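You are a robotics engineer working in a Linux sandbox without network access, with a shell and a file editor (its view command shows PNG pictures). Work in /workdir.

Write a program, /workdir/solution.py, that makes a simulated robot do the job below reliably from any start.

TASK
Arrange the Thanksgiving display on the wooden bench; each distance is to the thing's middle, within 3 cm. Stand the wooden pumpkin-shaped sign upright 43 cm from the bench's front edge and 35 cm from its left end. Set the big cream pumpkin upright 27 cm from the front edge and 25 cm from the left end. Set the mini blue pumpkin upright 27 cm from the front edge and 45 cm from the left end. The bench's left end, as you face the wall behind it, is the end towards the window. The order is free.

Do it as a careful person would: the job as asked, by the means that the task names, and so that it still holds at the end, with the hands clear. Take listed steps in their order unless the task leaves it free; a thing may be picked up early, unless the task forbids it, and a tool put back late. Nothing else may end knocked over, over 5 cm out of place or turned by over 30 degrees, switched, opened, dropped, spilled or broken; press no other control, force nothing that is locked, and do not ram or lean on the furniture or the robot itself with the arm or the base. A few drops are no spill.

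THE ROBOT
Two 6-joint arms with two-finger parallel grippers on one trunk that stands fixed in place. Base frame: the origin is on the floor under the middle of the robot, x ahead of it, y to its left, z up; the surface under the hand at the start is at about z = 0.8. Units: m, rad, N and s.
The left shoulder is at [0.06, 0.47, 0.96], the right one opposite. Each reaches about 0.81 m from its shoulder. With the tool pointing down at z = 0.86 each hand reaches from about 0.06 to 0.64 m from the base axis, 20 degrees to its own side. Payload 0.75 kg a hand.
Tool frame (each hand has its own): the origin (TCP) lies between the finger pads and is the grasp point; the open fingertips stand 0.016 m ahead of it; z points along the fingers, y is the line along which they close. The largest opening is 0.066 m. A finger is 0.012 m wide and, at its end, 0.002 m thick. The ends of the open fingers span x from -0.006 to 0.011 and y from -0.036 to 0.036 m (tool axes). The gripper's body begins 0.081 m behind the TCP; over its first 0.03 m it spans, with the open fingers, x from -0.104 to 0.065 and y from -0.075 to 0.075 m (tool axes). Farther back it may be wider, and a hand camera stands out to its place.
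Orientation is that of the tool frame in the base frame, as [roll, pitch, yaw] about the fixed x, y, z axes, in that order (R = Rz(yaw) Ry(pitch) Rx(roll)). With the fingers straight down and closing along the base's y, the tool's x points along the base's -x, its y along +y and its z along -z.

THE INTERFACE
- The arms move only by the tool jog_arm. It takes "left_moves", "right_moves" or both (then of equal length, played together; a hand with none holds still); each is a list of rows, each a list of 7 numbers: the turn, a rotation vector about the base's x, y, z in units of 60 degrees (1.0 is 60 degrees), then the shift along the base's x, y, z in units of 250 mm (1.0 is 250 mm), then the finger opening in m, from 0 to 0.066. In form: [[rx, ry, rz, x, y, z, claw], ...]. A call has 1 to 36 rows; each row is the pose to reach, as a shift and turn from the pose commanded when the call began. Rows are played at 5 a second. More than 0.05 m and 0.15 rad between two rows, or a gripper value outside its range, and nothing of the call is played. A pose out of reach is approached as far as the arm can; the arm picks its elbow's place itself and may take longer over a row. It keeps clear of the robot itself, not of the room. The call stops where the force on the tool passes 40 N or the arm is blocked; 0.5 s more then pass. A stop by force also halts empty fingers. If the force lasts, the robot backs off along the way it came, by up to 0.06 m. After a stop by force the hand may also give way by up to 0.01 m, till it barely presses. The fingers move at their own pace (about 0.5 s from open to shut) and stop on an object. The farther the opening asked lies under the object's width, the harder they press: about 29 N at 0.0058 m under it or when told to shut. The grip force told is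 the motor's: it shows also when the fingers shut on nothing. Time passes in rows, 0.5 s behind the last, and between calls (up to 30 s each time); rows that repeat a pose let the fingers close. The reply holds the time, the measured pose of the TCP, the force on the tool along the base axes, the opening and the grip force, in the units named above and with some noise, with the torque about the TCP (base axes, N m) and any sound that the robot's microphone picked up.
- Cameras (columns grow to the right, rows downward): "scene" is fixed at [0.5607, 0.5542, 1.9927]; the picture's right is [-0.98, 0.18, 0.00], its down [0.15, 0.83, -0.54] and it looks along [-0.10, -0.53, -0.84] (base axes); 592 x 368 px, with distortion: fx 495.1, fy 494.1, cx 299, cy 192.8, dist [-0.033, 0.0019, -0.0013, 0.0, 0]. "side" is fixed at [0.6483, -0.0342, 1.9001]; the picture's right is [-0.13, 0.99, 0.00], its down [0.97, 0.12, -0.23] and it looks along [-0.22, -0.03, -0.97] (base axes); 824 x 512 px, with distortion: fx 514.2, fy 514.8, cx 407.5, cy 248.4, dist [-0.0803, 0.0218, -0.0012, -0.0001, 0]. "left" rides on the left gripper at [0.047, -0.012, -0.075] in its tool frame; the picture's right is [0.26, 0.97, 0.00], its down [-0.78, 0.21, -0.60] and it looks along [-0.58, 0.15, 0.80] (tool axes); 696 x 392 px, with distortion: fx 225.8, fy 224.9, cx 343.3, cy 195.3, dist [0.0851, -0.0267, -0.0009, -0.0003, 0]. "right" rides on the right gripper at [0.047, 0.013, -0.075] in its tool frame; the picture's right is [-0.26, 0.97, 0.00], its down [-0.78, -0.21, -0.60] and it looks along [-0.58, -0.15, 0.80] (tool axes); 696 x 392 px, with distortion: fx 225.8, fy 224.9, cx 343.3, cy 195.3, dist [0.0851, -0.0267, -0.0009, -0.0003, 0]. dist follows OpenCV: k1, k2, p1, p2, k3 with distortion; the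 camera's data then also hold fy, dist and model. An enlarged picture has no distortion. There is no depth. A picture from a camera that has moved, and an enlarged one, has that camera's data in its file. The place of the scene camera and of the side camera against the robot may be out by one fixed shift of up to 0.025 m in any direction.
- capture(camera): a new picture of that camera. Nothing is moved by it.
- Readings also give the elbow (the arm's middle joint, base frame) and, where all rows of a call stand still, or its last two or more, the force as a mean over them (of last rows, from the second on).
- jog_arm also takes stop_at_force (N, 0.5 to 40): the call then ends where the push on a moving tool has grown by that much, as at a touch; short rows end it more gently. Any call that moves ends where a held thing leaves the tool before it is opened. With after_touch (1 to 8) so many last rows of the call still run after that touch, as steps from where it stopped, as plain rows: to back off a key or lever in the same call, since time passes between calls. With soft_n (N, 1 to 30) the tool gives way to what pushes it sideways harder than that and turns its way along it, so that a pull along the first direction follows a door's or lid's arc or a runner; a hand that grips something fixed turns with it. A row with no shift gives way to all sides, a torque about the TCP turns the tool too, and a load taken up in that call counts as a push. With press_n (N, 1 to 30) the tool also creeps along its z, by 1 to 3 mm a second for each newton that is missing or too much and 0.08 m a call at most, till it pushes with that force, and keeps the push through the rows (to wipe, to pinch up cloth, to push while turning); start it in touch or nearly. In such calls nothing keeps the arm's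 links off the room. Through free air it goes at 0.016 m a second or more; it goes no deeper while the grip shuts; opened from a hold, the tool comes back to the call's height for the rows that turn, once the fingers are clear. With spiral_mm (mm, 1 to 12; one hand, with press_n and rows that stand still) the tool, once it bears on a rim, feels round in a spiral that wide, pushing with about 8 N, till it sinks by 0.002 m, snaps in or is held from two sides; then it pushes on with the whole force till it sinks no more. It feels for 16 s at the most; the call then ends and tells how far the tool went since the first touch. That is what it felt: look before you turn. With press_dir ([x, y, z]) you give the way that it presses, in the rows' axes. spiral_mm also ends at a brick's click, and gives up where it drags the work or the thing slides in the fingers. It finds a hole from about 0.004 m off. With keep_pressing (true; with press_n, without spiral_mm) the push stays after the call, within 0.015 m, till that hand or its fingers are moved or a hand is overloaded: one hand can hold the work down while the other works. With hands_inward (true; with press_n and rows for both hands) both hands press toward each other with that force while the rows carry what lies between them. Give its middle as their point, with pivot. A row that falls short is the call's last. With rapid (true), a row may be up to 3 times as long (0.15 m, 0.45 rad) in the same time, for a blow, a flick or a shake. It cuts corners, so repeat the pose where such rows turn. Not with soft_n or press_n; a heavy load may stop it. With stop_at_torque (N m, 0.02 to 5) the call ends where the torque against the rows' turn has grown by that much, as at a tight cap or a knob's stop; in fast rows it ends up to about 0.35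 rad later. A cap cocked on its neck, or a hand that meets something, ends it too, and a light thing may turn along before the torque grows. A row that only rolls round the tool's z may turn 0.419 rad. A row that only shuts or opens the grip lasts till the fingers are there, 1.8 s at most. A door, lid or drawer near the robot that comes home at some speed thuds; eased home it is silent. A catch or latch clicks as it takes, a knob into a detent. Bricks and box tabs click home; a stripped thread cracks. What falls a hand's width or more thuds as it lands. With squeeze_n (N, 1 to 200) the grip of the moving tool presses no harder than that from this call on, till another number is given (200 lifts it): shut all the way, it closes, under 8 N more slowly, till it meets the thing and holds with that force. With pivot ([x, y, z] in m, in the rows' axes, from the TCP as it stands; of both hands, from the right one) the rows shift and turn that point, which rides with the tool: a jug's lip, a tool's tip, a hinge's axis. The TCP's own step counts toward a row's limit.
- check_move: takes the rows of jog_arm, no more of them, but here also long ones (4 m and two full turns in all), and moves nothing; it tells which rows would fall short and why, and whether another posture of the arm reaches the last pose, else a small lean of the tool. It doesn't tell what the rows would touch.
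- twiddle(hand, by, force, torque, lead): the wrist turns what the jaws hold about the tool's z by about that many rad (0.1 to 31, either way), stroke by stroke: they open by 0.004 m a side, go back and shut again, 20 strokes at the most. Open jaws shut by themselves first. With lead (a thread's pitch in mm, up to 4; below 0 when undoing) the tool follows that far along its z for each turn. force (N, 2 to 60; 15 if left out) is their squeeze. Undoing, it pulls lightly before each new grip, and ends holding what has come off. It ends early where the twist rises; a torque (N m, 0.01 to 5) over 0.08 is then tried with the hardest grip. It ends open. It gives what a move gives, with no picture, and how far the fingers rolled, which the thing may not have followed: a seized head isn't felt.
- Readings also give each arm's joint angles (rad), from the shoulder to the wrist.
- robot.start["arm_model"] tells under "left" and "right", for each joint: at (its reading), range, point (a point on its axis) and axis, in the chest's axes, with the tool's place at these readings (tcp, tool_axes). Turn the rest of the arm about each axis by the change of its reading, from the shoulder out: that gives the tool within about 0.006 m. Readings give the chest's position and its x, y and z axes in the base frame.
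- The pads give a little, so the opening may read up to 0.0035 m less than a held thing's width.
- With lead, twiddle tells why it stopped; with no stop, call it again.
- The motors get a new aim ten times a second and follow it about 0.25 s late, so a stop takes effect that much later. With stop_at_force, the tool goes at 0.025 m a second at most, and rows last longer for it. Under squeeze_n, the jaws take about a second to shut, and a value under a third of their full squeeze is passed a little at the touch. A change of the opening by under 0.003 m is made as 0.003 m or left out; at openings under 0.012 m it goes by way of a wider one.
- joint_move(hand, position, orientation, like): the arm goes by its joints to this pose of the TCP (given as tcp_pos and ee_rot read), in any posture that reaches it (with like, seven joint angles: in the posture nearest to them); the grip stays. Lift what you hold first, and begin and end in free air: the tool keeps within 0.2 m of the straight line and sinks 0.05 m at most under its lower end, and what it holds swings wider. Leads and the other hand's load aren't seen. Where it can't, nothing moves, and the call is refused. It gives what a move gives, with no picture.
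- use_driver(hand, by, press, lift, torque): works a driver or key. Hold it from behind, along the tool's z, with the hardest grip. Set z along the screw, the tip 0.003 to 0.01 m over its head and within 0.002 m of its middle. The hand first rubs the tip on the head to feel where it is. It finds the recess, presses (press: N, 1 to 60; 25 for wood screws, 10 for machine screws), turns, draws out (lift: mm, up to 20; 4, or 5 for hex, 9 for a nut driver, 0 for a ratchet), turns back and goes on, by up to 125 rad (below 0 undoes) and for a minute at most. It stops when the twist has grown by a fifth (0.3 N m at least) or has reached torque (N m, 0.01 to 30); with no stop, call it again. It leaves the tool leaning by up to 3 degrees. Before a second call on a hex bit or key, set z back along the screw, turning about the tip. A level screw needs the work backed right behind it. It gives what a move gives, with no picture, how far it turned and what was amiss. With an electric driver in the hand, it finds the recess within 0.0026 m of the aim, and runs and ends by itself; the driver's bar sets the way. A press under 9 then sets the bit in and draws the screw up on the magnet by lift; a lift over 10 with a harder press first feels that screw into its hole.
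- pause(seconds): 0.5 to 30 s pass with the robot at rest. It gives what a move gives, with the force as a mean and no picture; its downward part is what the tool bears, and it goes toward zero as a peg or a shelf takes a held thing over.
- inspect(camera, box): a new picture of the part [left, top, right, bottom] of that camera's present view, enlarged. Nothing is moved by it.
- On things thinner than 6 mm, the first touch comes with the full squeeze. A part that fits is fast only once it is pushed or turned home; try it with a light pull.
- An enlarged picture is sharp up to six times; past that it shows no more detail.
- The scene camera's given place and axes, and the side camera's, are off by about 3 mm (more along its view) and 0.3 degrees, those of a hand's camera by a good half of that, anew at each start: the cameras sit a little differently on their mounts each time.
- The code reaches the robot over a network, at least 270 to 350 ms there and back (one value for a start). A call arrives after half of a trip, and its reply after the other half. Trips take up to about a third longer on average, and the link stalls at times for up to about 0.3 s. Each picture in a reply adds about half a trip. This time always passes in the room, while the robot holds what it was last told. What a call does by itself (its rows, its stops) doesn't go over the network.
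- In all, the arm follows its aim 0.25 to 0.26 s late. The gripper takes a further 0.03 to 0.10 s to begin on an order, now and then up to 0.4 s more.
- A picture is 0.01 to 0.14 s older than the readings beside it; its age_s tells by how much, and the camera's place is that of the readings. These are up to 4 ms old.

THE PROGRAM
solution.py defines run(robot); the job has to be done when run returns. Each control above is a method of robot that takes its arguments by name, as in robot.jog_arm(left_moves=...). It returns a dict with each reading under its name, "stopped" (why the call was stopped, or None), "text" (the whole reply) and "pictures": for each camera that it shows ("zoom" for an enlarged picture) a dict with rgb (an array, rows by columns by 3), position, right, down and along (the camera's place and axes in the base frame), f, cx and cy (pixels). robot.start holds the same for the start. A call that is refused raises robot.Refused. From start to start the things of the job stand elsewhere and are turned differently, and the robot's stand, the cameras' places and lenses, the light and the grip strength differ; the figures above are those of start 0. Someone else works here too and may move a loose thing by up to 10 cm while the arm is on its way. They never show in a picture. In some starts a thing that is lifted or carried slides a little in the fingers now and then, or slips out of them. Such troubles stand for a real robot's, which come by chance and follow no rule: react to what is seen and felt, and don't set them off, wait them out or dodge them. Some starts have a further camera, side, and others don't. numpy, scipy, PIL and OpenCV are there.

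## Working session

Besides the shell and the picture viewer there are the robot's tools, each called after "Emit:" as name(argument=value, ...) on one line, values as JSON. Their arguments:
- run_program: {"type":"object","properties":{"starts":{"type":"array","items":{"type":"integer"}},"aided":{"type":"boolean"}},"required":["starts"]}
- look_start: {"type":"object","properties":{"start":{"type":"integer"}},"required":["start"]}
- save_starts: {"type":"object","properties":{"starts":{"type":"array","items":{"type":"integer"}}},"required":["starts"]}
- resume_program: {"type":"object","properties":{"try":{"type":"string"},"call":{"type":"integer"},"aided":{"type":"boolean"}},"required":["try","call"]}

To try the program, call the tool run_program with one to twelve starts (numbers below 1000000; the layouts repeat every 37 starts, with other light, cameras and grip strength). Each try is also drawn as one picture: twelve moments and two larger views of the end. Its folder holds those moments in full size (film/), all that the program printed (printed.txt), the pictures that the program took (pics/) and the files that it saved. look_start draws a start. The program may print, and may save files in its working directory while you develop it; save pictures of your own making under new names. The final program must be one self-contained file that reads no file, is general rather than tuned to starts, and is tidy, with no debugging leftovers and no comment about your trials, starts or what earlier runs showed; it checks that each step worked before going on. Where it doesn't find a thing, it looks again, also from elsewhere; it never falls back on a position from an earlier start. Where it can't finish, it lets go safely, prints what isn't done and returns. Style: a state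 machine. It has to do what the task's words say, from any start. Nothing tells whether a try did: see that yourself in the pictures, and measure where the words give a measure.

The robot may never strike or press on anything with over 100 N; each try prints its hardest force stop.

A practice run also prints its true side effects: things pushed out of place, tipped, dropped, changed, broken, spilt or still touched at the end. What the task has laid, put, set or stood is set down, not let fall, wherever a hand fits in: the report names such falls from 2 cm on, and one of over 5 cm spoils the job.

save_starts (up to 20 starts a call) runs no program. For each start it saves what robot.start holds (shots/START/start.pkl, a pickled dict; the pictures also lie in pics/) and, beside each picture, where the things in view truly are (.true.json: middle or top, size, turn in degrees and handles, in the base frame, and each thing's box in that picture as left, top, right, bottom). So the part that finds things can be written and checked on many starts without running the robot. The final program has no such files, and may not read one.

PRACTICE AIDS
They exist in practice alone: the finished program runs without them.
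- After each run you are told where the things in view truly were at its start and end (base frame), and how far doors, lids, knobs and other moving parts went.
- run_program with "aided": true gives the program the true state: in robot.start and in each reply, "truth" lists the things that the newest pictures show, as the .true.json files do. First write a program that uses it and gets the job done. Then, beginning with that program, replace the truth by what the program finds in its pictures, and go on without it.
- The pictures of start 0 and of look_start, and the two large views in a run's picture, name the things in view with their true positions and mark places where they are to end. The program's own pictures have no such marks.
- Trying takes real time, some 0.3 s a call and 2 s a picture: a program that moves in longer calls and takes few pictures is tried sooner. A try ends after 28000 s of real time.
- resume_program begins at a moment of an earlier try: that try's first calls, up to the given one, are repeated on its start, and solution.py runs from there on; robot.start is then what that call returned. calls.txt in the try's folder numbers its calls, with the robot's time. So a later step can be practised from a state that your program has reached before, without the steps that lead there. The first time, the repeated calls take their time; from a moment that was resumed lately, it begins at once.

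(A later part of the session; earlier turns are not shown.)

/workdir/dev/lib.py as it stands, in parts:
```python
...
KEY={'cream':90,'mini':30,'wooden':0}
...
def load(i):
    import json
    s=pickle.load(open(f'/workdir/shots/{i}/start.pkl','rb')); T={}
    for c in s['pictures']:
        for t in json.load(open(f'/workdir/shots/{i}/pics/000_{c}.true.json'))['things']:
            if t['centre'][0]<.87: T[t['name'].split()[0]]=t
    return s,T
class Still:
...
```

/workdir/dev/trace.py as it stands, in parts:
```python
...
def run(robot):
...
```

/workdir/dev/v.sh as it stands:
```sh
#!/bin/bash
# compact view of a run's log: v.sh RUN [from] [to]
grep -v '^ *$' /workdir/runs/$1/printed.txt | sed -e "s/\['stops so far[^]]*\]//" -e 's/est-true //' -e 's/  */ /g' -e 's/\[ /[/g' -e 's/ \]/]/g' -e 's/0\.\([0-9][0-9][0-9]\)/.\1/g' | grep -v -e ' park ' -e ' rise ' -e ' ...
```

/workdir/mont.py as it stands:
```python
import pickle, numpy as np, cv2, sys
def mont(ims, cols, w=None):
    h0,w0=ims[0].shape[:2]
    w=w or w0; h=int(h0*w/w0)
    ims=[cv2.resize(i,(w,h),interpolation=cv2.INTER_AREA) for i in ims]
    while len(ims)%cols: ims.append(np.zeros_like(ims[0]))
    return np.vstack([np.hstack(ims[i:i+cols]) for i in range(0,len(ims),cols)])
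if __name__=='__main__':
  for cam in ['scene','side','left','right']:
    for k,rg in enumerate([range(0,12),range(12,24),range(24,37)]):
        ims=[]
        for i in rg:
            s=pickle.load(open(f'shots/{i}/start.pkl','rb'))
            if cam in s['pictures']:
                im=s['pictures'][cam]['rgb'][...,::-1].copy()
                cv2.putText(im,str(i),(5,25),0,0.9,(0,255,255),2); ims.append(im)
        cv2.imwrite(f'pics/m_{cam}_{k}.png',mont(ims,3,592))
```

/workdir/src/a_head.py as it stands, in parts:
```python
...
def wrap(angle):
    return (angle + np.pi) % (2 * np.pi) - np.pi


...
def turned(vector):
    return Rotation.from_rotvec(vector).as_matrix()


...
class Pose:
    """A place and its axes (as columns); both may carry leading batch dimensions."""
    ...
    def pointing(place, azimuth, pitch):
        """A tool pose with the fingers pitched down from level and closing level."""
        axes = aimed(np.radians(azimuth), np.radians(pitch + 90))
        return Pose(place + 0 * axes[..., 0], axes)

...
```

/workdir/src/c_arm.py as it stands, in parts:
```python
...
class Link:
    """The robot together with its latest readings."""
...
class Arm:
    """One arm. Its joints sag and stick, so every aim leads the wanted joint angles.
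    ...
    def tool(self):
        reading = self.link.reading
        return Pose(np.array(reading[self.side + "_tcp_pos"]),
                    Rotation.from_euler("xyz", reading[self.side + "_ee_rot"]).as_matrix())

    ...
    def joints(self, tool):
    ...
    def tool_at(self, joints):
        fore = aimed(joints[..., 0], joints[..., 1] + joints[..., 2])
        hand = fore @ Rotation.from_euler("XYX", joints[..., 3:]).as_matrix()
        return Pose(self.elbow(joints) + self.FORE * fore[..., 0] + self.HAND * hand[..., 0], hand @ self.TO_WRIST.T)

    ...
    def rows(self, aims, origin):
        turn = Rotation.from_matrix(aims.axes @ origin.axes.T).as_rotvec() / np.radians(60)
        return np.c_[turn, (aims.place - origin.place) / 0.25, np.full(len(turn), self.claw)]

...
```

```bash
cd /workdir; python3 dev/sum.py 016; cat > dev/sag.py <<'E'
from lib import *
np.set_printoptions(precision=1,suppress=True,linewidth=220)
def series(run):
    st,J=pickle.load(open(f'/workdir/runs/{run}/jogs.pkl','rb'))
    link=Link(Still(st)); arms={h:Arm(link,h) for h in('left','right')}
    C={}; out=[]
    for h,a in arms.items():
        q=a.joints(a.tool); q[1]-=.04*np.linalg.norm((a.tool.place-a.shoulder)[:2]); C[h]=Pose(a.tool_at(q).place,Pose.pointing(np.zeros(3),0,90).axes)
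    ok={h:True for h in arms}
    for j in J:
        h=j['side']; a=arms[h]; row=np.array(j['rows'][-1]); link.reading=j['r']
        C[h]=Pose(C[h].place+row[3:6]*.25,turned(row[:3]*np.radians(60))@C[h].axes)
        if j['r']['stopped']: ok[h]=False
        out.append(dict(j,g=wrap(a.joints(C[h])-a.joints(a.tool)),q=a.joints(a.tool),tool=a.tool,C=C[h],ok=ok[h],arm=a))
    return out
if __name__=='__main__':
    for j in series(sys.argv[1]):
        if int(sys.argv[2])<=j['n']<=int(sys.argv[3]):
            h=j['side']; k=(j['thing'] or 'x').split()[0]; t=j['truth'].get(k)
            print(j['n'],j['tag'][:5],h[0],k[0],'' if j['ok'] else 'BAD',np.round(j['g']*1e3).astype(int),'c-p',np.round((j['C'].place-j['tool'].place)*1e3).astype(int),'z',round(j['tool'].place[2]*1e3),'Fz',j['r'][h+'_wrist_force'][2],t and (round(t['centre'][2]*1e3),t['tilt']))
E
python3 dev/sag.py 016_start19 20 171 | grep -v -e park -e rise
```

```text
016_start0 ['END cream [-4  3] t0 wooden [-1 -6] t1 mini [0 3] t0 tries [3, 3, 1]'] ['605s']
    cream left fin 54 az -54>-59 rel -10 D 0.546 yaw -49 w0 F18   ENDS@take SLIP
    cream left fin 45 az -50>-85 rel 0 D 0.530 yaw -85  F18   ENDS@align MOVED AHEADFAIL
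    cream left fin 45 az -51>-66 rel 0 D 0.542 yaw -66 w12 F19  z 6..18 dz -2..0 tilt 3/1 sup 0.54 0.43 
    wooden right RELAY 44 az 24>24 rel 24 D 0.522 yaw 0 w22 F15  z 8..18 dz -1..1 tilt 1/1 sup 0.44 0.61  UNSEEN
    wooden left fin 26 az -43>-33 rel -42 D 0.554 yaw 10 w22 F23  z 0..11 dz 0..2 tilt 2/0 sup 0.37 0.56  LEVEL FORCE
    wooden left fin 26 az -40>-30 rel -42 D 0.557 yaw 12 w22 F15  z 3..25 dz -4..1 tilt 3/0 sup 0.38 0.53 
    mini right fin 63 az -10>-5 rel -10 D 0.517 yaw 5 w56 F13  z 8..15 dz -1..0 tilt 1/1 sup 0.66 0.07 
016_start2 ['END cream [-6  1] t0 wooden [4 3] t1 mini [ 0 -1] t0 tries [2, 3, 1]'] ['508s']
    cream left fin 63 az -27>-32 rel 0 D 0.500 yaw -32  F14   ENDS@approach MOVED
    cream left fin 45 az -24>-14 rel 0 D 0.536 yaw -14 w12 F18  z 6..20 dz -3..-2 tilt 1/1 sup 0.57 0.42 
    wooden right RELAY 38 az 21>46 rel 21 D 0.533 yaw 25 w22 F28  z 0..15 dz -2..0 tilt 1/0 sup 0.48 0.57  LEVEL UNSEEN FORCE
    wooden left fin 20 az -23>-28 rel -40 D 0.542 yaw 12 w22 F21  z 0..16 dz -2..-0 tilt 2/0 sup 0.40 0.54  LEVEL FORCE
    wooden left fin 20 az -25>-25 rel -40 D 0.546 yaw 15 w22 F30  z 0..14 dz -4..-1 tilt 2/1 sup 0.40 0.42 
    mini right fin 63 az -0>-0 rel 0 D 0.497 yaw -0 w56 F10  z 10..17 dz -1..0 tilt 1/1 sup 0.64 0.00 
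016_start15 ['END cream [0 3] t0 wooden [ 5 -6] t1 mini [-2  1] t0 tries [2, 1, 1]'] ['434s']
    cream right fin 45 az -259>61 rel 170 D 0.537 yaw -109 w9 F28  z 2..14 dz 0..16 tilt 68/66 sup 0.08 0.00  MOVED
    cream right fin 45 az 35>50 rel 170 D 0.535 yaw -120 w12 F15  z 9..14 dz 1..2 tilt 1/0 sup 0.51 0.54 
    wooden right fin 26 az -42>18 rel -42 D 0.557 yaw 60 w19 F25  z 9..15 dz -3..2 tilt 3/2 sup 0.47 0.52 
    mini right fin 72 az 60>55 rel 60 D 0.479 yaw -5 w56 F14  z 7..16 dz -1..2 tilt 1/0 sup 0.55 0.00 
016_start19 ['END cream [-2  1] t0 wooden [-4 -7] t1 mini [-3  1] t0 tries [1, 1, 1]'] ['292s']
    cream left fin 63 az 3>-22 rel 0 D 0.514 yaw -22 w12 F16  z 12..14 dz -7..0 tilt 4/2 sup 0.54 0.45 
    wooden right fin 32 az 20>35 rel 20 D 0.565 yaw 15 w22 F23  z 0..14 dz -2..1 tilt 1/1 sup 0.44 0.59 
    mini right fin 72 az -10>0 rel -10 D 0.481 yaw 10 w54 F15  z 8..14 dz 0..1 tilt 0/0 sup 0.62 0.00 
016_start28 ['END cream [-1  0] t0 wooden [ -3 -14] t1 mini [-2 -3] t0 tries [1, 1, 2]'] ['344s']
    cream left fin 72 az 58>53 rel -180 D 0.497 yaw -127 w12 F17  z 12..20 dz -4..-2 tilt 1/0 sup 0.44 0.51 
    wooden left fin 26 az -42>-22 rel -42 D 0.533 yaw 20 w22 F16  z 3..24 dz -1..1 tilt 3/2 sup 0.39 0.45 
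    mini right fin 45 az 10>25 rel 10 D 0.521 yaw 15  F12   ENDS@approach MOVED
    mini right fin 45 az -0>25 rel 0 D 0.521 yaw 25 w55 F14  z 9..15 dz 0..0 tilt 1/1 sup 0.51 0.14 
016_start35 ['END cream [-1 -1] t0 wooden [-2 -4] t1 mini [ 3 -2] t0 tries [3, 2, 1]'] ['475s']
    cream left fin 63 az 21>11 rel 0 D 0.498 yaw 11  F8   ENDS@align MOVED AHEADFAIL
    cream left fin 63 az 21>11 rel 0 D 0.508 yaw 11 w1 F8   ENDS@lift SLIP
    cream left fin 63 az 19>9 rel 0 D 0.504 yaw 9 w11 F17  z 12..17 dz -2..0 tilt 3/0 sup 0.54 0.41 
    wooden right RELAY 26 az 54>29 rel 54 D 0.562 yaw -25 w23 F20  z 2..25 dz -4..-1 tilt 3/1 sup 0.46 0.62  UNSEEN
    wooden left fin 32 az -82>-42 rel -57 D 0.565 yaw 15 w23 F30  z 7..22 dz -4..-1 tilt 5/1 sup 0.30 0.52  LEVEL FORCE
    mini right fin 63 az 0>0 rel 0 D 0.513 yaw 0 w57 F13  z 8..15 dz -1..1 tilt 1/1 sup 0.64 0.00 
20 appro l c  [  1 -25   1   2   2  -1] c-p [ 0  2 12] z 985 Fz 3.6 (856, 0)
24 align l c  [  1 -24 -13  -2   6   5] c-p [ 1 -2 15] z 943 Fz -0.7 (856, 0)
26 align l c  [ -1 -19  -8  -3   6   0] c-p [ 0 -2 12] z 929 Fz -2.9 (856, 0)
28 align l c  [  0 -20  -5  -2   4   5] c-p [ 1 -1 11] z 904 Fz -0.1 (856, 0)
30 take l c  [  2 -17  -4  -4   1   2] c-p [ 1 -1  9] z 906 Fz 3.4 (856, 0)
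31 lift l c  [  2 -29 -10   1   3   1] c-p [ 3 -3 18] z 908 Fz -5.2 (858, 1)
35 lift l c  [  1 -31 -10   4   2   3] c-p [ 3 -3 19] z 919 Fz -5.9 (869, 1)
39 carry l c  [  0 -28 -14   5   4   0] c-p [ 3 -3 19] z 921 Fz -6.6 (868, 1)
43 carry l c  [ -2 -27 -11   8   6  -5] c-p [ 2 -2 19] z 925 Fz -3.9 (869, 3)
47 carry l c  [ -1 -26 -17  11   7  -7] c-p [ 3 -2 20] z 928 Fz -6.9 (870, 4)
51 carry l c  [ -3 -30  -6   7   4  -4] c-p [ 1 -2 19] z 928 Fz -0.6 (869, 4)
55 set_d l c  [ -2 -24 -16   4   6   0] c-p [ 2 -3 19] z 922 Fz -3.4 (864, 4)
56 set_d l c  [ -1 -25 -12  10  -1  -7] c-p [ 4 -3 19] z 916 Fz -4.5 (858, 4)
57 set_d l c  [  1 -19  -7   6   3  -6] c-p [ 2 -1 13] z 916 Fz 2.4 (858, 3)
58 set_d l c  [  3 -12  -3   4   3  -2] c-p [2 1 8] z 915 Fz 6.3 (857, 2)
62 set_d l c  [  1 -18 -19   5  11   3] c-p [ 4 -2 17] z 914 Fz -6.7 (856, 1)
63 relea l c  [  0 -18 -10   8   4  -4] c-p [ 3 -1 14] z 917 Fz -0.3 (856, 0)
64 withd l c  [  0 -21 -10   7  11  -4] c-p [ 0  1 15] z 1008 Fz 0.9 (856, 0)
71 appro r w  [  3  -5  -4 -10   1   9] c-p [-1 -1  3] z 1100 Fz -5.7 (922, 1)
72 appro r w  [  4 -21  -4 -13  11  17] c-p [-3 -2 13] z 1099 Fz -2.2 (922, 1)
75 appro r w  [  3 -24  -2   0   9   2] c-p [-3 -2 13] z 1070 Fz 2.5 (922, 1)
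79 align r w  [  5 -22  -6 -12  13  16] c-p [-2 -1 15] z 1048 Fz -2.4 (922, 1)
81 align r w  [  4 -25  -4  -8   9  12] c-p [-2 -1 17] z 1034 Fz -2.5 (922, 1)
83 align r w  [  5 -23  -2 -21  11  24] c-p [-2 -1 16] z 1025 Fz -2.6 (922, 1)
85 take r w  [  3 -24   0 -10   5  14] c-p [-2 -1 15] z 1026 Fz 0.2 (922, 1)
86 lift r w  [  3 -34 -16 -13   7   3] c-p [ 0  0 28] z 1027 Fz -2.2 (922, 1)
90 lift r w  [  3 -41 -10 -22  11  14] c-p [-2 -3 30] z 1038 Fz -1.8 (933, 1)
94 carry r w  [  2 -39 -12 -19  -1  13] c-p [-1 -1 31] z 1041 Fz -7.7 (936, 0)
98 carry r w  [  4 -47  -3 -25  -5  21] c-p [-3 -2 37] z 1041 Fz -5.4 (935, 1)
102 carry r w  [  3 -58 -15 -17   5  11] c-p [-3 -3 47] z 1027 Fz -10.9 (922, 0)
106 carry r w  [  5 -60  -4 -19  -4  16] c-p [-5 -2 46] z 1039 Fz -1.8 (934, 0)
110 set_d r w  [  5 -58 -19 -20   3  20] c-p [-4 -2 50] z 1029 Fz -13.8 (924, 0)
111 set_d r w  [  4 -56 -11 -22  -2  17] c-p [-3 -2 46] z 1027 Fz -8.8 (922, 0)
112 set_d r w  [  3 -52  -7 -25   7  23] c-p [-3 -3 40] z 1027 Fz -9.2 (922, 0)
113 set_d r w  [  5 -45  -2 -30   1  21] c-p [-3 -2 34] z 1027 Fz -9.5 (922, 1)
117 set_d r w  [  4 -43 -18 -19   4  14] c-p [-2 -1 39] z 1028 Fz -11.3 (923, 0)
118 relea r w  [  4 -42  -1 -24   5  25] c-p [-3 -3 31] z 1036 Fz -2.8 (922, 1)
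119 withd r w  [  4 -31  -5 -16   9  16] c-p [-4 -3 21] z 1098 Fz 2.8 (922, 1)
124 appro r m  [ 1 -5 -2 -9  0  6] c-p [-1 -1  2] z 1106 Fz 0.9 (830, 0)
125 appro r m  [ -1 -22  -6   1  12   8] c-p [-2 -4 11] z 1096 Fz 6.8 (830, 0)
128 appro r m  [  0 -20 -10   4  10   0] c-p [ 1  1 12] z 913 Fz -3.1 (830, 0)
132 align r m  [  0 -20  -6   3   9  -2] c-p [ 1  1 11] z 879 Fz -3.1 (830, 0)
134 align r m  [ -2 -18 -11   7   9  -4] c-p [ 2  3 11] z 854 Fz -0.4 (830, 0)
136 align r m  [  0 -21  -5   7   6  -3] c-p [ 1  3 11] z 830 Fz 0.7 (830, 0)
138 take r m  [  0 -20  -7   6   8  -4] c-p [ 1  3 11] z 830 Fz 0.5 (830, 0)
139 lift r m  [  0 -21  -9   2  11   4] c-p [ 2  3 12] z 837 Fz -2.2 (837, 0)
143 lift r m  [ -1 -22  -8   5  10  -3] c-p [ 2  3 13] z 844 Fz -0.9 (843, 0)
147 carry r m  [ -1 -22  -5   2  10  -1] c-p [ 2  1 12] z 845 Fz -0.2 (844, 0)
151 carry r m  [  1 -18 -12  -6  12   8] c-p [ 3  2 13] z 845 Fz -0.1 (844, 0)
155 carry r m  [  1 -21 -13   1  11   1] c-p [ 3  4 15] z 838 Fz -1.8 (837, 0)
159 set_d r m  [  1 -22 -10  -3  11   7] c-p [ 3  3 14] z 832 Fz -0.7 (832, 0)
160 set_d r m  [  2 -14 -11  -1  14  11] c-p [ 2  2 10] z 830 Fz 0.0 (830, 0)
161 set_d r m  [ 0 -5 -8  6 13 -3] c-p [0 1 5] z 830 Fz 5.4 (830, 0)
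165 set_d r m  [  1 -19 -14   6  25  -2] c-p [ 1  2 13] z 830 Fz -1.8 (830, 0)
166 relea r m  [  1 -18 -13  -2  13   8] c-p [ 3  3 13] z 830 Fz -0.7 (830, 0)
167 withd r m  [ -1 -21 -10  -3  11   6] c-p [ 2  0 14] z 924 Fz -1.1 (830, 0)
```

```bash
cd /workdir; dev/v.sh 016_start15 | awk '/PLAN cream/,/PLAN wooden/' | head -64; python3 dev/sag.py 016_start2 100 260 | grep -v -e park -e rise | grep ' w ' | head -60
```

```text
PLAN cream pumpkin right final=True pitch 45 az -259>61 rel 170 D .537 to [.471 .073] yaw -109
16 31s approach R [.299 -0.56 1.101] w43.9 F2 Fz1 
17 38s approach R [0.35 -.225 1.094] w43.9 F4 Fz-4 
20 44s approach R [.349 -.226 0.97] w43.9 F4 Fz-2 
 ahead True 0.61 E [5 18 9] [0.3 -1.1 0.3] [3 3 0] yaw 0 z 0/0 tilt 0/0 off [18.9 9.1 88.2]
24 49s align R [.338 -.213 0.93] w43.9 F10 Fz-0 
 ahead True 0.56 E [8 16 11] [-0.4 -0.8 0.3] [3 3 0] yaw -1 z 0/0 tilt 0/0 off [0.1 2.7 52.6]
26 52s align R [.331 -.195 .911] w43.9 F8 Fz-2 
 ahead True 0.53 E [9 13 10] [-0.2 -1.1 0.2] [3 3 0] yaw -0 z 0/0 tilt 0/0 off [-2. 0.8 27.1]
28 55s align R [.325 -.176 .892] w43.9 F5 Fz-4 
 ahead True 0.61 E [11 11 10] [0.5 -0.4 0.2] [3 3 0] yaw -0 z 0/0 tilt 0/0 off [-3.1 -0.2 1.3]
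30 58s take R [.325 -.171 .895] w43.9 F4 Fz-1 
31 60s take R [.324 -.173 .894] w43.9 F3 Fz1 
32 63s take R [.324 -.173 .894] w11.2 F2 Fz0 [cream [.327 -.154 .856] y-163 t0]
33 65s lift R [.323 -.175 0.9] w11.2 F8 Fz-6 [cream [.325 -.156 .862] y-163 t1]
 load 0.57 0.50 E [10 11 9] [0.5 -0.4 0.2] [3 2 0] yaw 3 z 7/7 tilt 1/1 grip [13 0 102]
37 69s lift R [.327 -.171 .908] w11.2 F8 Fz-2 [cream [0.33 -.151 0.87] y-163 t0]
 load 0.56 0.49 E [10 10 9] [0.5 -0.3 0.2] [3 3 1] yaw 4 z 15/14 tilt 1/0 grip [13 0 102]
41 75s carry R [.351 -0.13 0.91] w11.6 F7 Fz-3 [cream [.354 -.121 .858] y-169 t4]
 load 0.24 0.39 E [10 10 9] [0.4 -0.4 0.2] [3 15 15] yaw 2 z 17/2 tilt 0/4 grip [13 0 102]
45 80s carry R [0.38 -.084 .911] w11.6 F2 Fz1 [cream [.383 -.077 .858] y-176 t5]
 load 0.23 0.36 E [10 10 9] [0.4 -0.4 0.2] [6 16 16] yaw 1 z 18/2 tilt 0/5 grip [13 0 102]
49 85s carry R [.407 -.036 .919] w11.6 F6 Fz6 [cream [.398 -.046 .869] y165 t34]
 load 0.08 0.06 E [10 10 9] [0.3 -0.5 0.2] [21 34 14] yaw 12 z 27/13 tilt 2/34 grip [13 0 102]
53 91s carry R [.432 .005 .909] w10.5 F11 Fz7 [cream [0.41 -.016 .869] y136 t60]
 load 0.14 0.03 E [10 10 9] [0.2 -0.5 0.2] [34 43 4] yaw 34 z 17/13 tilt 0/60 grip [13 0 102]
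57 96s carry R [.448 0.05 .905] w8.8 F19 Fz7 [cream [.426 .018 .867] y133 t68]
 load 0.16 0.00 E [10 10 9] [0.2 -0.5 0.2] [35 54 1] yaw 29 z 12/11 tilt 1/68 grip [13 0 102]
61 100s carry R [.458 .054 .907] w8.8 F18 Fz15 [cream [.435 .023 .868] y131 t67]
 load 0.14 0.03 E [10 10 9] [0.1 -0.5 0.2] [36 54 2] yaw 30 z 14/12 tilt 1/66 grip [13 0 102]
65 104s carry R [.457 .052 .908] w8.8 F14 Fz13 
 load 0.14 0.02 E [10 10 9] [0.2 -0.5 0.2] [36 53 3] yaw 30 z 15/12 tilt 1/66 grip [13 0 102]
69 108s carry R [.458 .052 .908] w8.8 F13 Fz12 
 load 0.14 0.03 E [10 10 9] [0.2 -0.5 0.2] [37 53 3] yaw 31 z 15/12 tilt 1/66 grip [13 0 102]
73 112s set_down R [.458 .053 .907] w8.8 F20 Fz16 
74 114s set_down R [.458 .054 .907] w8.8 F26 Fz22 
 load 0.16 0.02 E [10 10 9] [0.2 -0.5 0.2] [37 55 3] yaw 29 z 15/12 tilt 1/66 grip [13 0 102]
78 118s set_down R [.458 .055 .908] w8.8 F28 Fz27 
79 119s set_down R [.459 .051 .908] w8.8 F13 Fz12 [cream [.437 .021 .868] y131 t65]
80 122s release R [.459 .049 .905] w44.2 F14 Fz13 [cream [.429 .024 .867] y132 t62]
81 127s withdraw R [.428 -.015 .942] w43.9 F11 Fz0 [cream [.379 -.032 .856] y132 t0]
 look True c [2 1 0] yaw 30 | w [3 2 0] yaw 1 | m [4 1 0] yaw 117
 study cream pumpkin 0.42 [3 2 0] yaw 3 z -0/0 tilt 0/0
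PLAN cream pumpkin right final=True pitch 45 az 35>50 rel 170 D .535 to [.471 .073] yaw -120
88 144s approach R [.301 -.559 1.103] w43.9 F2 Fz2 
89 151s approach R [.322 -.074 1.098] w43.9 F2 Fz-1 
92 156s approach R [0.32 -.076 .966] w43.9 F5 Fz-3 
 ahead True 0.68 E [18 -7 -2] [-1.1 1.8 0.4] [3 2 0] yaw 3 z 0/0 tilt 0/0 off [4.4 17.2 81.5]
96 161s align R [.325 -.051 0.94] w43.9 F1 Fz-1 
 ahead True 0.56 E [20 -7 0] [-1.8 1.6 0.5] [3 2 0] yaw 2 z 0/0 tilt 0/0 off [3.9 1.3 50.1]
98 164s align R [.336 -.042 .919] w43.9 F4 Fz-2 
 ahead True 0.58 E [20 -8 1] [-1.5 1.8 0.6] [3 2 0] yaw 2 z 0/0 tilt 0/0 off [-2.2 0.8 26.1]
100 168s align R [.353 -.029 .902] w43.9 F4 Fz-2 
 ahead True 0.65 E [20 -8 1] [-1.1 1.6 0.7] [3 2 0] yaw 2 z 0/0 tilt 0/0 off [0.5 -0.1 0.]
102 172s take R [.353 -.029 .904] w11.9 F2 Fz-0 [cream [.379 -0.03 .856] y128 t0]
103 175s lift R [.352 -0.03 .907] w11.9 F7 Fz-6 [cream [.377 -.033 .859] y128 t1]
 load 0.62 0.56 E [19 -9 1] [-1.1 1.6 0.6] [4 0 2] yaw 6 z 5/3 tilt 1/1 grip [12 0 104]
107 178s lift R [.355 -0.03 .919] w11.9 F7 Fz-4 [cream [0.38 -.031 .871] y128 t0]
 load 0.62 0.54 E [18 -9 0] [-1.2 1.7 0.7] [4 1 1] yaw 6 z 15/14 tilt 1/0 grip [12 -1 104]
111 184s carry R [.384 .008 .919] w11.9 F4 Fz-2 [cream [.407 .007 0.87] y134 t1]
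 load 0.61 0.55 E [18 -8 0] [-1.3 1.6 0.6] [4 1 1] yaw 5 z 15/14 tilt 0/1 grip [12 -1 103]
115 189s carry R [.419 0.04 .916] w11.9 F8 Fz-1 [cream [0.44 .042 .867] y138 t1]
 load 0.60 0.56 E [17 -6 0] [-1.4 1.6 0.7] [4 2 1] yaw 5 z 12/11 tilt 0/1 grip [12 -1 104]
119 194s carry R [.445 0.07 .916] w11.9 F2 Fz-2 [cream [.462 .075 .868] y147 t1]
100 align r w  [  2 -24  -3 -10   3  12] c-p [-1 -1 17] z 1019 Fz -1.3 (922, 1)
102 take r w  [  2 -31  -7 -16  10  16] c-p [-1 -2 22] z 1017 Fz -4.0 (922, 1)
103 take r w  [  2 -37   7  -6  -2   9] c-p [-3 -1 22] z 1022 Fz 3.5 (922, 1)
104 take r w  [  2 -36   1  -9   8   8] c-p [-3 -2 22] z 1022 Fz 0.7 (922, 1)
105 lift r w  [  2 -41 -11 -23   2  17] c-p [-1 -2 32] z 1026 Fz -1.1 (925, 1)
109 lift r w  [  1 -40  -7 -11  -5   7] c-p [-2 -1 30] z 1039 Fz -1.8 (938, 1)
113 carry r w  [  0 -49   0 -16 -10   9] c-p [-2 -3 34] z 1034 Fz -5.0 (933, 1)
117 carry r w  [  2 -46  -8 -21  -6  15] c-p [-1 -2 36] z 1036 Fz -5.3 (935, 1)
121 carry r w  [  4 -61  -5 -27  -4  20] c-p [-3 -3 44] z 1030 Fz -7.1 (928, 2)
125 carry r w BAD [  50 -158  120   33  -82  -54] c-p [-44  11  58] z 1024 Fz -10.9 (923, 1)
129 level r w BAD [  56 -178  119   43  -76  -74] c-p [-49  11  69] z 1024 Fz 2.9 (922, 0)
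133 level r w BAD [  56 -190  114   34  -79  -57] c-p [-48  10  79] z 1024 Fz -10.1 (922, 0)
137 level r w BAD [  58 -202  101   40  -67  -70] c-p [-51   9  90] z 1024 Fz -4.3 (922, 0)
141 set_d r w BAD [  60 -196  110   23  -75  -50] c-p [-50  10  84] z 1024 Fz -11.1 (922, 0)
142 set_d r w BAD [  59 -188  109   39  -74  -63] c-p [-50  11  78] z 1024 Fz -11.3 (922, 0)
146 set_d r w BAD [  61 -189   98   28  -69  -56] c-p [-50  12  84] z 1024 Fz -14.5 (923, 0)
147 relea r w BAD [  60 -183  111   32  -70  -58] c-p [-51  11  74] z 1034 Fz -7.9 (922, 1)
148 withd r w BAD [  69 -135   48   31  -26  -52] c-p [-49   9  56] z 1114 Fz -3.7 (922, 1)
155 appro l w  [-4 -5 -1 11  0 -6] c-p [-1  1  2] z 1103 Fz -5.6 (922, 1)
156 appro l w  [ -5   5 -16  19   6 -14] c-p [ 3 -1  6] z 1098 Fz -5.6 (922, 1)
157 appro l w  [ -2 -21 -10   2  12  -2] c-p [-1  3 17] z 1096 Fz -2.9 (922, 1)
160 appro l w  [ -2 -22  -5 -10  13   8] c-p [-1  3 14] z 1056 Fz 2.6 (922, 1)
164 align l w  [ -1 -20 -13   1  10  -3] c-p [ 0  1 18] z 1035 Fz -2.1 (922, 1)
166 align l w  [ -3 -22 -13 -10  12  10] c-p [-1  1 19] z 1031 Fz -2.1 (922, 1)
168 align l w  [ -3 -22  -8  -3  15   7] c-p [-1  2 18] z 1024 Fz 0.7 (922, 1)
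170 take l w  [ -3 -22 -12  -3  13 -14] c-p [-1  1 20] z 1022 Fz 0.0 (922, 1)
171 lift l w  [ -3 -33 -14   0  13   8] c-p [-1  2 28] z 1027 Fz -2.4 (927, 2)
175 lift l w  [ -2 -44 -28   6  14   9] c-p [ 0  2 42] z 1024 Fz -11.2 (923, 1)
179 lift l w  [ -3 -53 -13   8   9   5] c-p [-2  4 42] z 1038 Fz -7.3 (938, 1)
183 carry l w BAD [ 101 -129   79   60 -138  -13] c-p [27 39 57] z 1022 Fz -2.2 (922, 1)
187 level l w BAD [ 103 -148   79   64 -139   -4] c-p [26 42 68] z 1022 Fz -6.1 (922, 0)
191 level l w BAD [ 106 -163   75   59 -141    0] c-p [26 44 79] z 1022 Fz -5.4 (922, 1)
195 level l w BAD [ 107 -175   70   60 -139    2] c-p [25 46 89] z 1023 Fz -10.6 (923, 1)
199 set_d l w BAD [ 105 -169   72   69 -142   -9] c-p [24 44 84] z 1022 Fz -9.3 (922, 1)
200 set_d l w BAD [ 108 -161   75   79 -138  -21] c-p [26 45 78] z 1022 Fz -9.0 (922, 1)
201 set_d l w BAD [ 107 -152   76   77 -142  -10] c-p [26 43 72] z 1022 Fz -5.2 (923, 0)
205 set_d l w BAD [ 107 -159   69   59 -138   -1] c-p [26 45 79] z 1026 Fz -10.6 (925, 1)
206 relea l w BAD [ 107 -157   83   63 -140  -18] c-p [25 46 72] z 1033 Fz -4.5 (922, 1)
207 withd l w BAD [ 119 -147   66   29 -144   38] c-p [27 46 57] z 1083 Fz 0.4 (922, 1)
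214 appro l w BAD [ 133  127 -254  -53   75  116] c-p [27 41 41] z 1106 Fz -0.3 (922, 1)
215 appro l w BAD [ 138  -17 -102  -71  -81  184] c-p [29 41 45] z 1099 Fz -3.5 (922, 1)
216 appro l w BAD [ 111 -138   63    4 -128   52] c-p [26 45 55] z 1097 Fz -0.5 (922, 1)
219 appro l w BAD [ 112 -146   81   66 -131    1] c-p [27 44 54] z 1054 Fz -2.4 (922, 1)
223 align l w BAD [ 111 -132   63   39 -138   22] c-p [26 41 56] z 1039 Fz 0.7 (922, 1)
225 align l w BAD [ 108 -135   75   41 -134    9] c-p [26 43 57] z 1030 Fz 2.0 (922, 1)
227 align l w BAD [ 105 -133   78   42 -136    5] c-p [26 43 57] z 1022 Fz 0.9 (922, 1)
229 take l w BAD [ 106 -132   74   39 -137    0] c-p [26 42 58] z 1022 Fz 0.6 (922, 1)
230 lift l w BAD [ 106 -143   66   32 -140   20] c-p [27 42 71] z 1023 Fz -8.0 (923, 1)
234 lift l w BAD [ 108 -151   73   32 -142   25] c-p [26 45 72] z 1035 Fz -7.2 (936, 0)
238 carry l w BAD [ 113 -124   27  -15 -145   72] c-p [27 42 73] z 1036 Fz -7.1 (936, 1)
242 carry l w BAD [ 104 -114   14 -125 -124  167] c-p [24 43 76] z 1037 Fz -2.3 (936, 0)
246 carry l w BAD [ 108 -125    9 -134 -130  180] c-p [25 44 84] z 1026 Fz -4.7 (924, 1)
250 carry l w BAD [ 108 -131   -6 -154 -128  198] c-p [24 44 94] z 1025 Fz -7.5 (924, 2)
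254 carry l w BAD [ 109 -133   -6 -145 -129  186] c-p [24 46 97] z 1034 Fz -10.0 (932, 1)
258 set_d l w BAD [ 110 -131  -11 -122 -133  167] c-p [26 45 99] z 1025 Fz -12.9 (924, 1)
259 set_d l w BAD [ 110 -121   -5 -107 -137  148] c-p [26 44 88] z 1030 Fz -11.1 (930, 2)
260 set_d l w BAD [ 110 -113    9 -101 -137  148] c-p [26 44 78] z 1035 Fz -5.7 (934, 1)
```

```bash
cd /workdir; cat > dev/sag2.py <<'E'
from lib import *
def moves(run):
    st,J=pickle.load(open(f'{run}/jogs.pkl','rb'))
    link=Link(Still(st)); arms={h:Arm(link,h) for h in('left','right')}; out=[]; last={h:np.zeros(6) for h in arms}; prev=st; dirty={h:9 for h in arms}
    for j in J:
        h=j['side']; a=arms[h]; rows=np.array(j['rows']); row=rows[-1]
        link.reading=prev; t0=a.tool; q0=a.joints(t0); r0=np.linalg.norm((t0.place-a.shoulder)[:2]); o=q0.copy(); o[1]-=.04*r0; O=a.tool_at(o)
        A=Pose(O.place+row[3:6]*.25,turned(row[:3]*np.radians(60))@O.axes); qw=a.joints(A); r1=np.linalg.norm((A.place-a.shoulder)[:2]); qw[1]+=.04*r1
        link.reading=prev=j['r']; q1=a.joints(a.tool)
        if j['r']['stopped']: dirty[h]=0; continue
        if np.abs(rows[:,:6]).max()==0: continue
        B=Pose(O.place+rows[-2,3:6]*.25,turned(rows[-2,:3]*np.radians(60))@O.axes); lead=np.round(wrap(a.joints(B)-a.joints(A))/Arm.FRICTION,1)
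        k=(j['thing'] or 'x').split()[0]; t=j['truth'].get(k); z=t['centre'][2]-{'cream':.856,'mini':.830,'wooden':.922}[k] if t else 0
        air=z>.003+.0014*(t['tilt'] if t else 0)
        out.append(dict(run=run[-11:],n=j['n'],tag=j['tag'],k=k,h=h,air=air,want=wrap(qw-q0),err=wrap(q1-qw),lead=lead,last=last[h].copy(),dr=r1-r0,r=r1,dz=a.tool.place[2]-a.tool_at(qw).place[2],clean=dirty[h]>3,F=np.linalg.norm(j['r'][h+'_wrist_force']),rows=len(rows)))
        last[h]=np.where(np.abs(wrap(q1-q0))>.002,lead,last[h]); dirty[h]+=1
    return out
M=[]
for f in sorted(glob.glob(f'/workdir/runs/{sys.argv[1]}*/jogs.pkl')):
    m=moves(f[:-9])
    for a,b in zip(m,m[1:]): b['wasair']=a['air']
    M+=m[1:]
if __name__=='__main__':
  for name,sel in [('empty',lambda m:m['tag'] in('align','take','withdraw') and m['rows']>2)]+[(k,lambda m,k=k:m['k']==k and m['tag'] in('carry','lift') and m['air'] and m['wasair']) for k in KEY]:
    S=[m for m in M if sel(m) and m['clean']]
    for i in(0,1,2,4):
        X=np.array([[m['lead'][i]-m['last'][i],m['dr'],m['want'][i],1] for m in S]); y=np.array([m['err'][i] for m in S])
        if i!=1: X[:,1]=0
        c=np.linalg.lstsq(X,y,rcond=None)[0]; print(name,len(S),'joint',i,'overshoot/unit lead, per m, per rad, const',c*1e3,'rms',round(y.std()*1e3,1),'->',round((y-X@c).std()*1e3,1))
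    print('   dz',np.percentile([m['dz']*1e3 for m in S],[0,5,50,95,100]))
E
python3 dev/sag2.py 016
```

```text
empty 113 joint 0 overshoot/unit lead, per m, per rad, const [ 0.3 -0.  10.2  0.1] rms 1.9 -> 1.7
empty 113 joint 1 overshoot/unit lead, per m, per rad, const [ -0.2 300.8 -71.   -0. ] rms 6.0 -> 5.4
empty 113 joint 2 overshoot/unit lead, per m, per rad, const [ 0.3  0.  -1.4 -0. ] rms 6.7 -> 6.7
empty 113 joint 4 overshoot/unit lead, per m, per rad, const [-0.8  0.  22.3  0.9] rms 4.5 -> 4.3
   dz [-37.5  -3.2   0.3   6.5  14.8]
cream 30 joint 0 overshoot/unit lead, per m, per rad, const [0.1 0.  7.  0.1] rms 1.8 -> 1.7
cream 30 joint 1 overshoot/unit lead, per m, per rad, const [ -1.4 -37.1  21.2  -0.8] rms 3.8 -> 3.5
cream 30 joint 2 overshoot/unit lead, per m, per rad, const [ 1.3  0.  -5.8 -0.5] rms 5.1 -> 4.9
cream 30 joint 4 overshoot/unit lead, per m, per rad, const [ 0.2 -0.  34.1  1.4] rms 4.2 -> 3.7
   dz [-2.3 -1.9  1.   3.2  3.3]
mini 29 joint 0 overshoot/unit lead, per m, per rad, const [ 0.4 -0.   3.9 -0.1] rms 1.3 -> 1.2
mini 29 joint 1 overshoot/unit lead, per m, per rad, const [  0.5  48.1 -20.   -0.1] rms 3.0 -> 3.0
mini 29 joint 2 overshoot/unit lead, per m, per rad, const [ 1.1 -0.  -3.9 -0.6] rms 3.1 -> 3.0
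mini 29 joint 4 overshoot/unit lead, per m, per rad, const [ 0.8 -0.   5.2 -0.3] rms 3.3 -> 3.2
   dz [-4.3 -1.4 -0.1  1.2  2.8]
wooden 34 joint 0 overshoot/unit lead, per m, per rad, const [ 0.2  0.  14.6 -0.8] rms 1.8 -> 1.6
wooden 34 joint 1 overshoot/unit lead, per m, per rad, const [-3.1 50.4 -7.9  0.2] rms 7.8 -> 7.0
wooden 34 joint 2 overshoot/unit lead, per m, per rad, const [-1.7  0.  10.6  0.4] rms 5.8 -> 5.5
wooden 34 joint 4 overshoot/unit lead, per m, per rad, const [ 0.5  0.  24.1  0.9] rms 4.4 -> 3.9
   dz [-8.4 -4.8 -0.2  6.4 10.5]
```

```bash
cd /workdir; cat > dev/sag3.py <<'E'
exec(open('/workdir/dev/sag2.py').read().replace("__name__=='__main__'","0"))
for m in M:
    if m['k']=='wooden' and m['tag'] in('lift','carry') and m['clean']:
        print(m['run'][-3:],m['n'],m['tag'][0],m['h'][0],'air' if m['air'] else 'GND',f"r {m['r']:.2f} dr {m['dr']*1e3:.0f}",'want',np.round(m['want'][[0,1,2,4]]*1e3).astype(int),'lead',m['lead'][1:3],'err',np.round(m['err'][[1,2,4]]*1e3).astype(int),f"dz {m['dz']*1e3:.0f}")
E
python3 dev/sag3.py 016; grep -h "passed its limit" runs/016*/printed.txt | cut -c1-260
```

```text
rt0 138 l r air r 0.62 dr -2 want [  0  -9 -34  41] lead [-1. -1.] err [ 8 10  1] dz -10
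rt0 142 l r air r 0.62 dr -0 want [ -2  -4 -25  17] lead [-1. -1.] err [4 2 1] dz -4
rt0 146 c r air r 0.58 dr -42 want [ 144 -136  202  -37] lead [-1.  1.] err [ 19 -11   7] dz -6
rt0 150 c r air r 0.54 dr -36 want [ 163 -102  133   28] lead [-1.  1.] err [-4  0  3] dz 3
rt0 154 c r air r 0.52 dr -22 want [182 -34  59  82] lead [-1.  1.] err [-3  0  1] dz 2
rt0 158 c r air r 0.52 dr -7 want [184  26 -30 128] lead [ 1. -1.] err [-11   5   4] dz 4
rt0 162 c r air r 0.52 dr 1 want [ -3  14  12 -21] lead [1. 1.] err [-2 -2  2] dz 1
rt0 198 l l GND r 0.65 dr -2 want [  0 -13 -27  18] lead [-1. -1.] err [13  2  5] dz -11
rt0 202 l l GND r 0.64 dr -6 want [ -4 -29  40 -12] lead [-1.  1.] err [22 -4 -5] dz -11
rt0 206 l l air r 0.64 dr -3 want [ -8  -3 -21  50] lead [-0.6 -1. ] err [ 0  4 -3] dz -3
rt0 258 l l GND r 0.63 dr -2 want [  0 -13 -27  17] lead [-1. -1.] err [13  2  5] dz -11
rt0 262 l l GND r 0.63 dr -6 want [-11 -21  29  12] lead [-1.  1.] err [18  2 -9] dz -12
rt0 266 l l air r 0.63 dr -2 want [-11   0 -23  50] lead [ 0.2 -1. ] err [-1  1  2] dz 0
rt0 270 c l air r 0.62 dr -8 want [ 88 -22  48 -20] lead [ 1. -1.] err [ 8 -8 -2] dz -3
rt0 274 c l air r 0.64 dr 11 want [102  28 -45 -38] lead [ 1. -1.] err [-19   5   2] dz 10
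rt0 278 c l air r 0.67 dr 27 want [ 106   94 -130  -49] lead [ 1. -1.] err [ 0  2 -7] dz -0
rt0 282 c l air r 0.70 dr 31 want [  96  116 -200  -19] lead [ 1. -1.] err [-1 -1  9] dz 0
rt0 286 c l air r 0.70 dr -2 want [  0   1  17 -15] lead [0.6 1. ] err [ 0 -2 -3] dz 2
t15 157 l r GND r 0.50 dr -2 want [  0 -18 -25  13] lead [-1. -1.] err [16  9  3] dz -11
t15 161 l r air r 0.50 dr 1 want [  0  -6 -16   6] lead [-1. -1.] err [ 1 -4  1] dz -1
t15 165 c r air r 0.52 dr 19 want [  46   -2    4 -145] lead [ 1. -1.] err [ 0 -1 -4] dz -0
t15 169 c r air r 0.55 dr 26 want [  39   37  -54 -130] lead [ 1. -1.] err [-8  7 -5] dz 2
t15 173 c r air r 0.59 dr 35 want [  31   70  -92 -128] lead [ 1. -1.] err [ 1 -1 -6] dz -0
t15 177 c r air r 0.62 dr 36 want [  21   89 -152 -104] lead [ 1. -1.] err [ 6 -4 -3] dz -3
t15 181 c r air r 0.67 dr 39 want [  10  116 -210  -73] lead [ 1. -1.] err [0 3 3] dz -1
t15 185 c r air r 0.71 dr 46 want [  17  185 -329   26] lead [ 1. -1.] err [-1  0  5] dz -1
t15 189 c r air r 0.72 dr -2 want [ 3  9 -2  6] lead [ 1.  -0.8] err [ 4 -4  0] dz -1
t19 86 l r GND r 0.63 dr -2 want [  0 -12 -29  28] lead [-1. -1.] err [10 16 -2] dz -13
t19 90 l r air r 0.63 dr -1 want [  2  -8 -24  14] lead [-1. -1.] err [ 8 -8 -5] dz -2
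t19 94 c r air r 0.65 dr 19 want [  51   59 -107  -20] lead [ 1. -1.] err [-3  3  8] dz -0
t19 98 c r air r 0.71 dr 57 want [   0  240 -418   97] lead [ 1. -1.] err [ 10 -12   2] dz -2
t19 102 c r GND r 0.71 dr -6 want [  0 -26  64 -51] lead [-1.  1.] err [ 11  12 -10] dz -11
t19 106 c r air r 0.71 dr -3 want [ -3  -7 -18  14] lead [-1. -1.] err [  5 -14  11] dz 1
rt2 105 l r GND r 0.65 dr -2 want [  0  -8 -34  37] lead [-1. -1.] err [ 6 11  6] dz -10
rt2 109 l r air r 0.65 dr 2 want [ -7   8 -50  27] lead [ 1. -1.] err [ 0 -6  7] dz 2
rt2 113 c r air r 0.65 dr 2 want [ 97  22 -33  18] lead [ 1. -1.] err [ 9 -7  5] dz -4
rt2 117 c r air r 0.66 dr -0 want [ 87   2 -12  -1] lead [-0.2  0.3] err [-3  8 -4] dz -1
rt2 121 c r air r 0.65 dr -5 want [ 77 -16  22 -20] lead [-1.  1.] err [14 -2 -3] dz -8
rt2 171 l l GND r 0.67 dr -2 want [  0 -13 -25  11] lead [-1. -1.] err [11  1  0] dz -8
rt2 175 l l GND r 0.67 dr -4 want [ -9 -12   1  21] lead [-1.   0.3] err [12 13 -1] dz -14
rt2 179 l l air r 0.67 dr -2 want [ -1 -12  -8   3] lead [-1. -1.] err [ 11 -17   5] dz 0
rt2 230 l l GND r 0.66 dr -2 want [  0 -14 -24  10] lead [-1. -1.] err [13  4  3] dz -13
rt2 234 l l air r 0.66 dr -3 want [ -9  -9 -14  32] lead [-1. -1.] err [ 9 -9  0] dz -2
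rt2 238 c l air r 0.66 dr -3 want [ 93 -28  40 -82] lead [ 1. -1.] err [-7 13  0] dz -1
rt2 242 c l air r 0.70 dr 36 want [ 100  123 -217  -53] lead [ 1. -1.] err [ 10 -15  -7] dz -1
rt2 246 c l GND r 0.70 dr -5 want [-5 -9 26 -2] lead [-1.  1.] err [9 8 2] dz -8
rt2 250 c l GND r 0.70 dr -2 want [  5 -12  -3  -7] lead [-1. -1.] err [11  6  1] dz -10
rt2 254 c l air r 0.70 dr -2 want [ -1 -11  -6   1] lead [-1. -1.] err [ 7 -9  1] dz -3
t28 87 l l GND r 0.68 dr -2 want [  0 -11 -29  24] lead [-1. -1.] err [10 11 -1] dz -12
t28 91 l l air r 0.67 dr -3 want [-10  -9  -5  20] lead [-1. -1.] err [ 8 -5  0] dz -3
t28 95 c l GND r 0.65 dr -28 want [ 65 -85 137  21] lead [-1.  1.] err [12  4  1] dz -10
t28 99 c l air r 0.64 dr -11 want [ 92 -43  40  -5] lead [-1.  1.] err [ 3 -4  0] dz -0
t28 103 c l air r 0.64 dr -1 want [107  -2  -3 -21] lead [ 1. -1.] err [-1  1  0] dz -0
t28 107 c l air r 0.65 dr 9 want [110  30 -57 -21] lead [ 1. -1.] err [-16  -1   6] dz 11
t28 111 c l air r 0.65 dr -1 want [-7 22  9  3] lead [1. 1.] err [-3  3 -6] dz 0
t35 128 l r GND r 0.71 dr -2 want [  0  -7 -34  35] lead [-1. -1.] err [ 7  6 10] dz -9
t35 132 l r air r 0.71 dr 0 want [ 19  -6 -19 -18] lead [-1. -1.] err [ 6 -3  0] dz -3
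t35 136 c r GND r 0.68 dr -31 want [ 140 -142  236 -145] lead [-1.  1.] err [18  1 -2] dz -12
t35 140 c r GND r 0.65 dr -31 want [ 153 -107  142   36] lead [-1.  1.] err [19 -5  6] dz -11
t35 144 c r air r 0.63 dr -33 want [159 -75  93 180] lead [-1.  1.] err [-13  -6   9] dz 11
t35 148 c r air r 0.59 dr -41 want [154 -38  99 241] lead [-1.  1.] err [-5 -1  6] dz 4
t35 152 c r air r 0.59 dr -1 want [  2   4  24 -18] lead [1. 1.] err [-5  4  2] dz 0
t35 188 l l GND r 0.58 dr -2 want [  0 -13 -29  27] lead [-1. -1.] err [12  6  1] dz -9
t35 192 l l air r 0.58 dr -3 want [-23 -34  31 -72] lead [-1.  1.] err [12 -3  7] dz -7
t35 196 l l air r 0.58 dr -3 want [ -1 -17  15 -24] lead [-1.  1.] err [ 1 -1 -4] dz 2
t35 200 c l air r 0.62 dr 38 want [  16  116 -181  -40] lead [ 1. -1.] err [-10   7   4] dz 1
t35 204 c l air r 0.66 dr 36 want [  23  136 -218   40] lead [ 1. -1.] err [ 3 -1  1] dz -2
t35 208 c l air r 0.69 dr 26 want [  32  116 -199   72] lead [ 1. -1.] err [ 2 -6  2] dz 1
210 370s carry L [ 0.396 -0.065  1.021] w22.2 F14 Fz-4 stopped in row 7 (left hand): the force on the tool passed its limit at 40 N (the readings   [wooden [ 0.412 -0.083  0.922] y1 t1]
125 208s carry R [ 0.531 -0.021  1.024] w21.9 F28 Fz-11 stopped in row 5 (right hand): the force on the tool passed its limit at 40 N (the reading   [wooden [ 0.547 -0.025  0.923] y18 t1]
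183 293s carry L [ 0.524 -0.014  1.022] w22.2 F21 Fz-2 stopped in row 5 (left hand): the force on the tool passed its limit at 40 N (the readings   [wooden [ 0.545 -0.027  0.922] y15 t1]
212 357s carry L [0.627 0.045 1.026] w22.7 F4 Fz1 stopped in row 12 (left hand): the force on the tool passed its limit at 40 N (the reading   [wooden [0.633 0.018 0.933] y14 t2]
```

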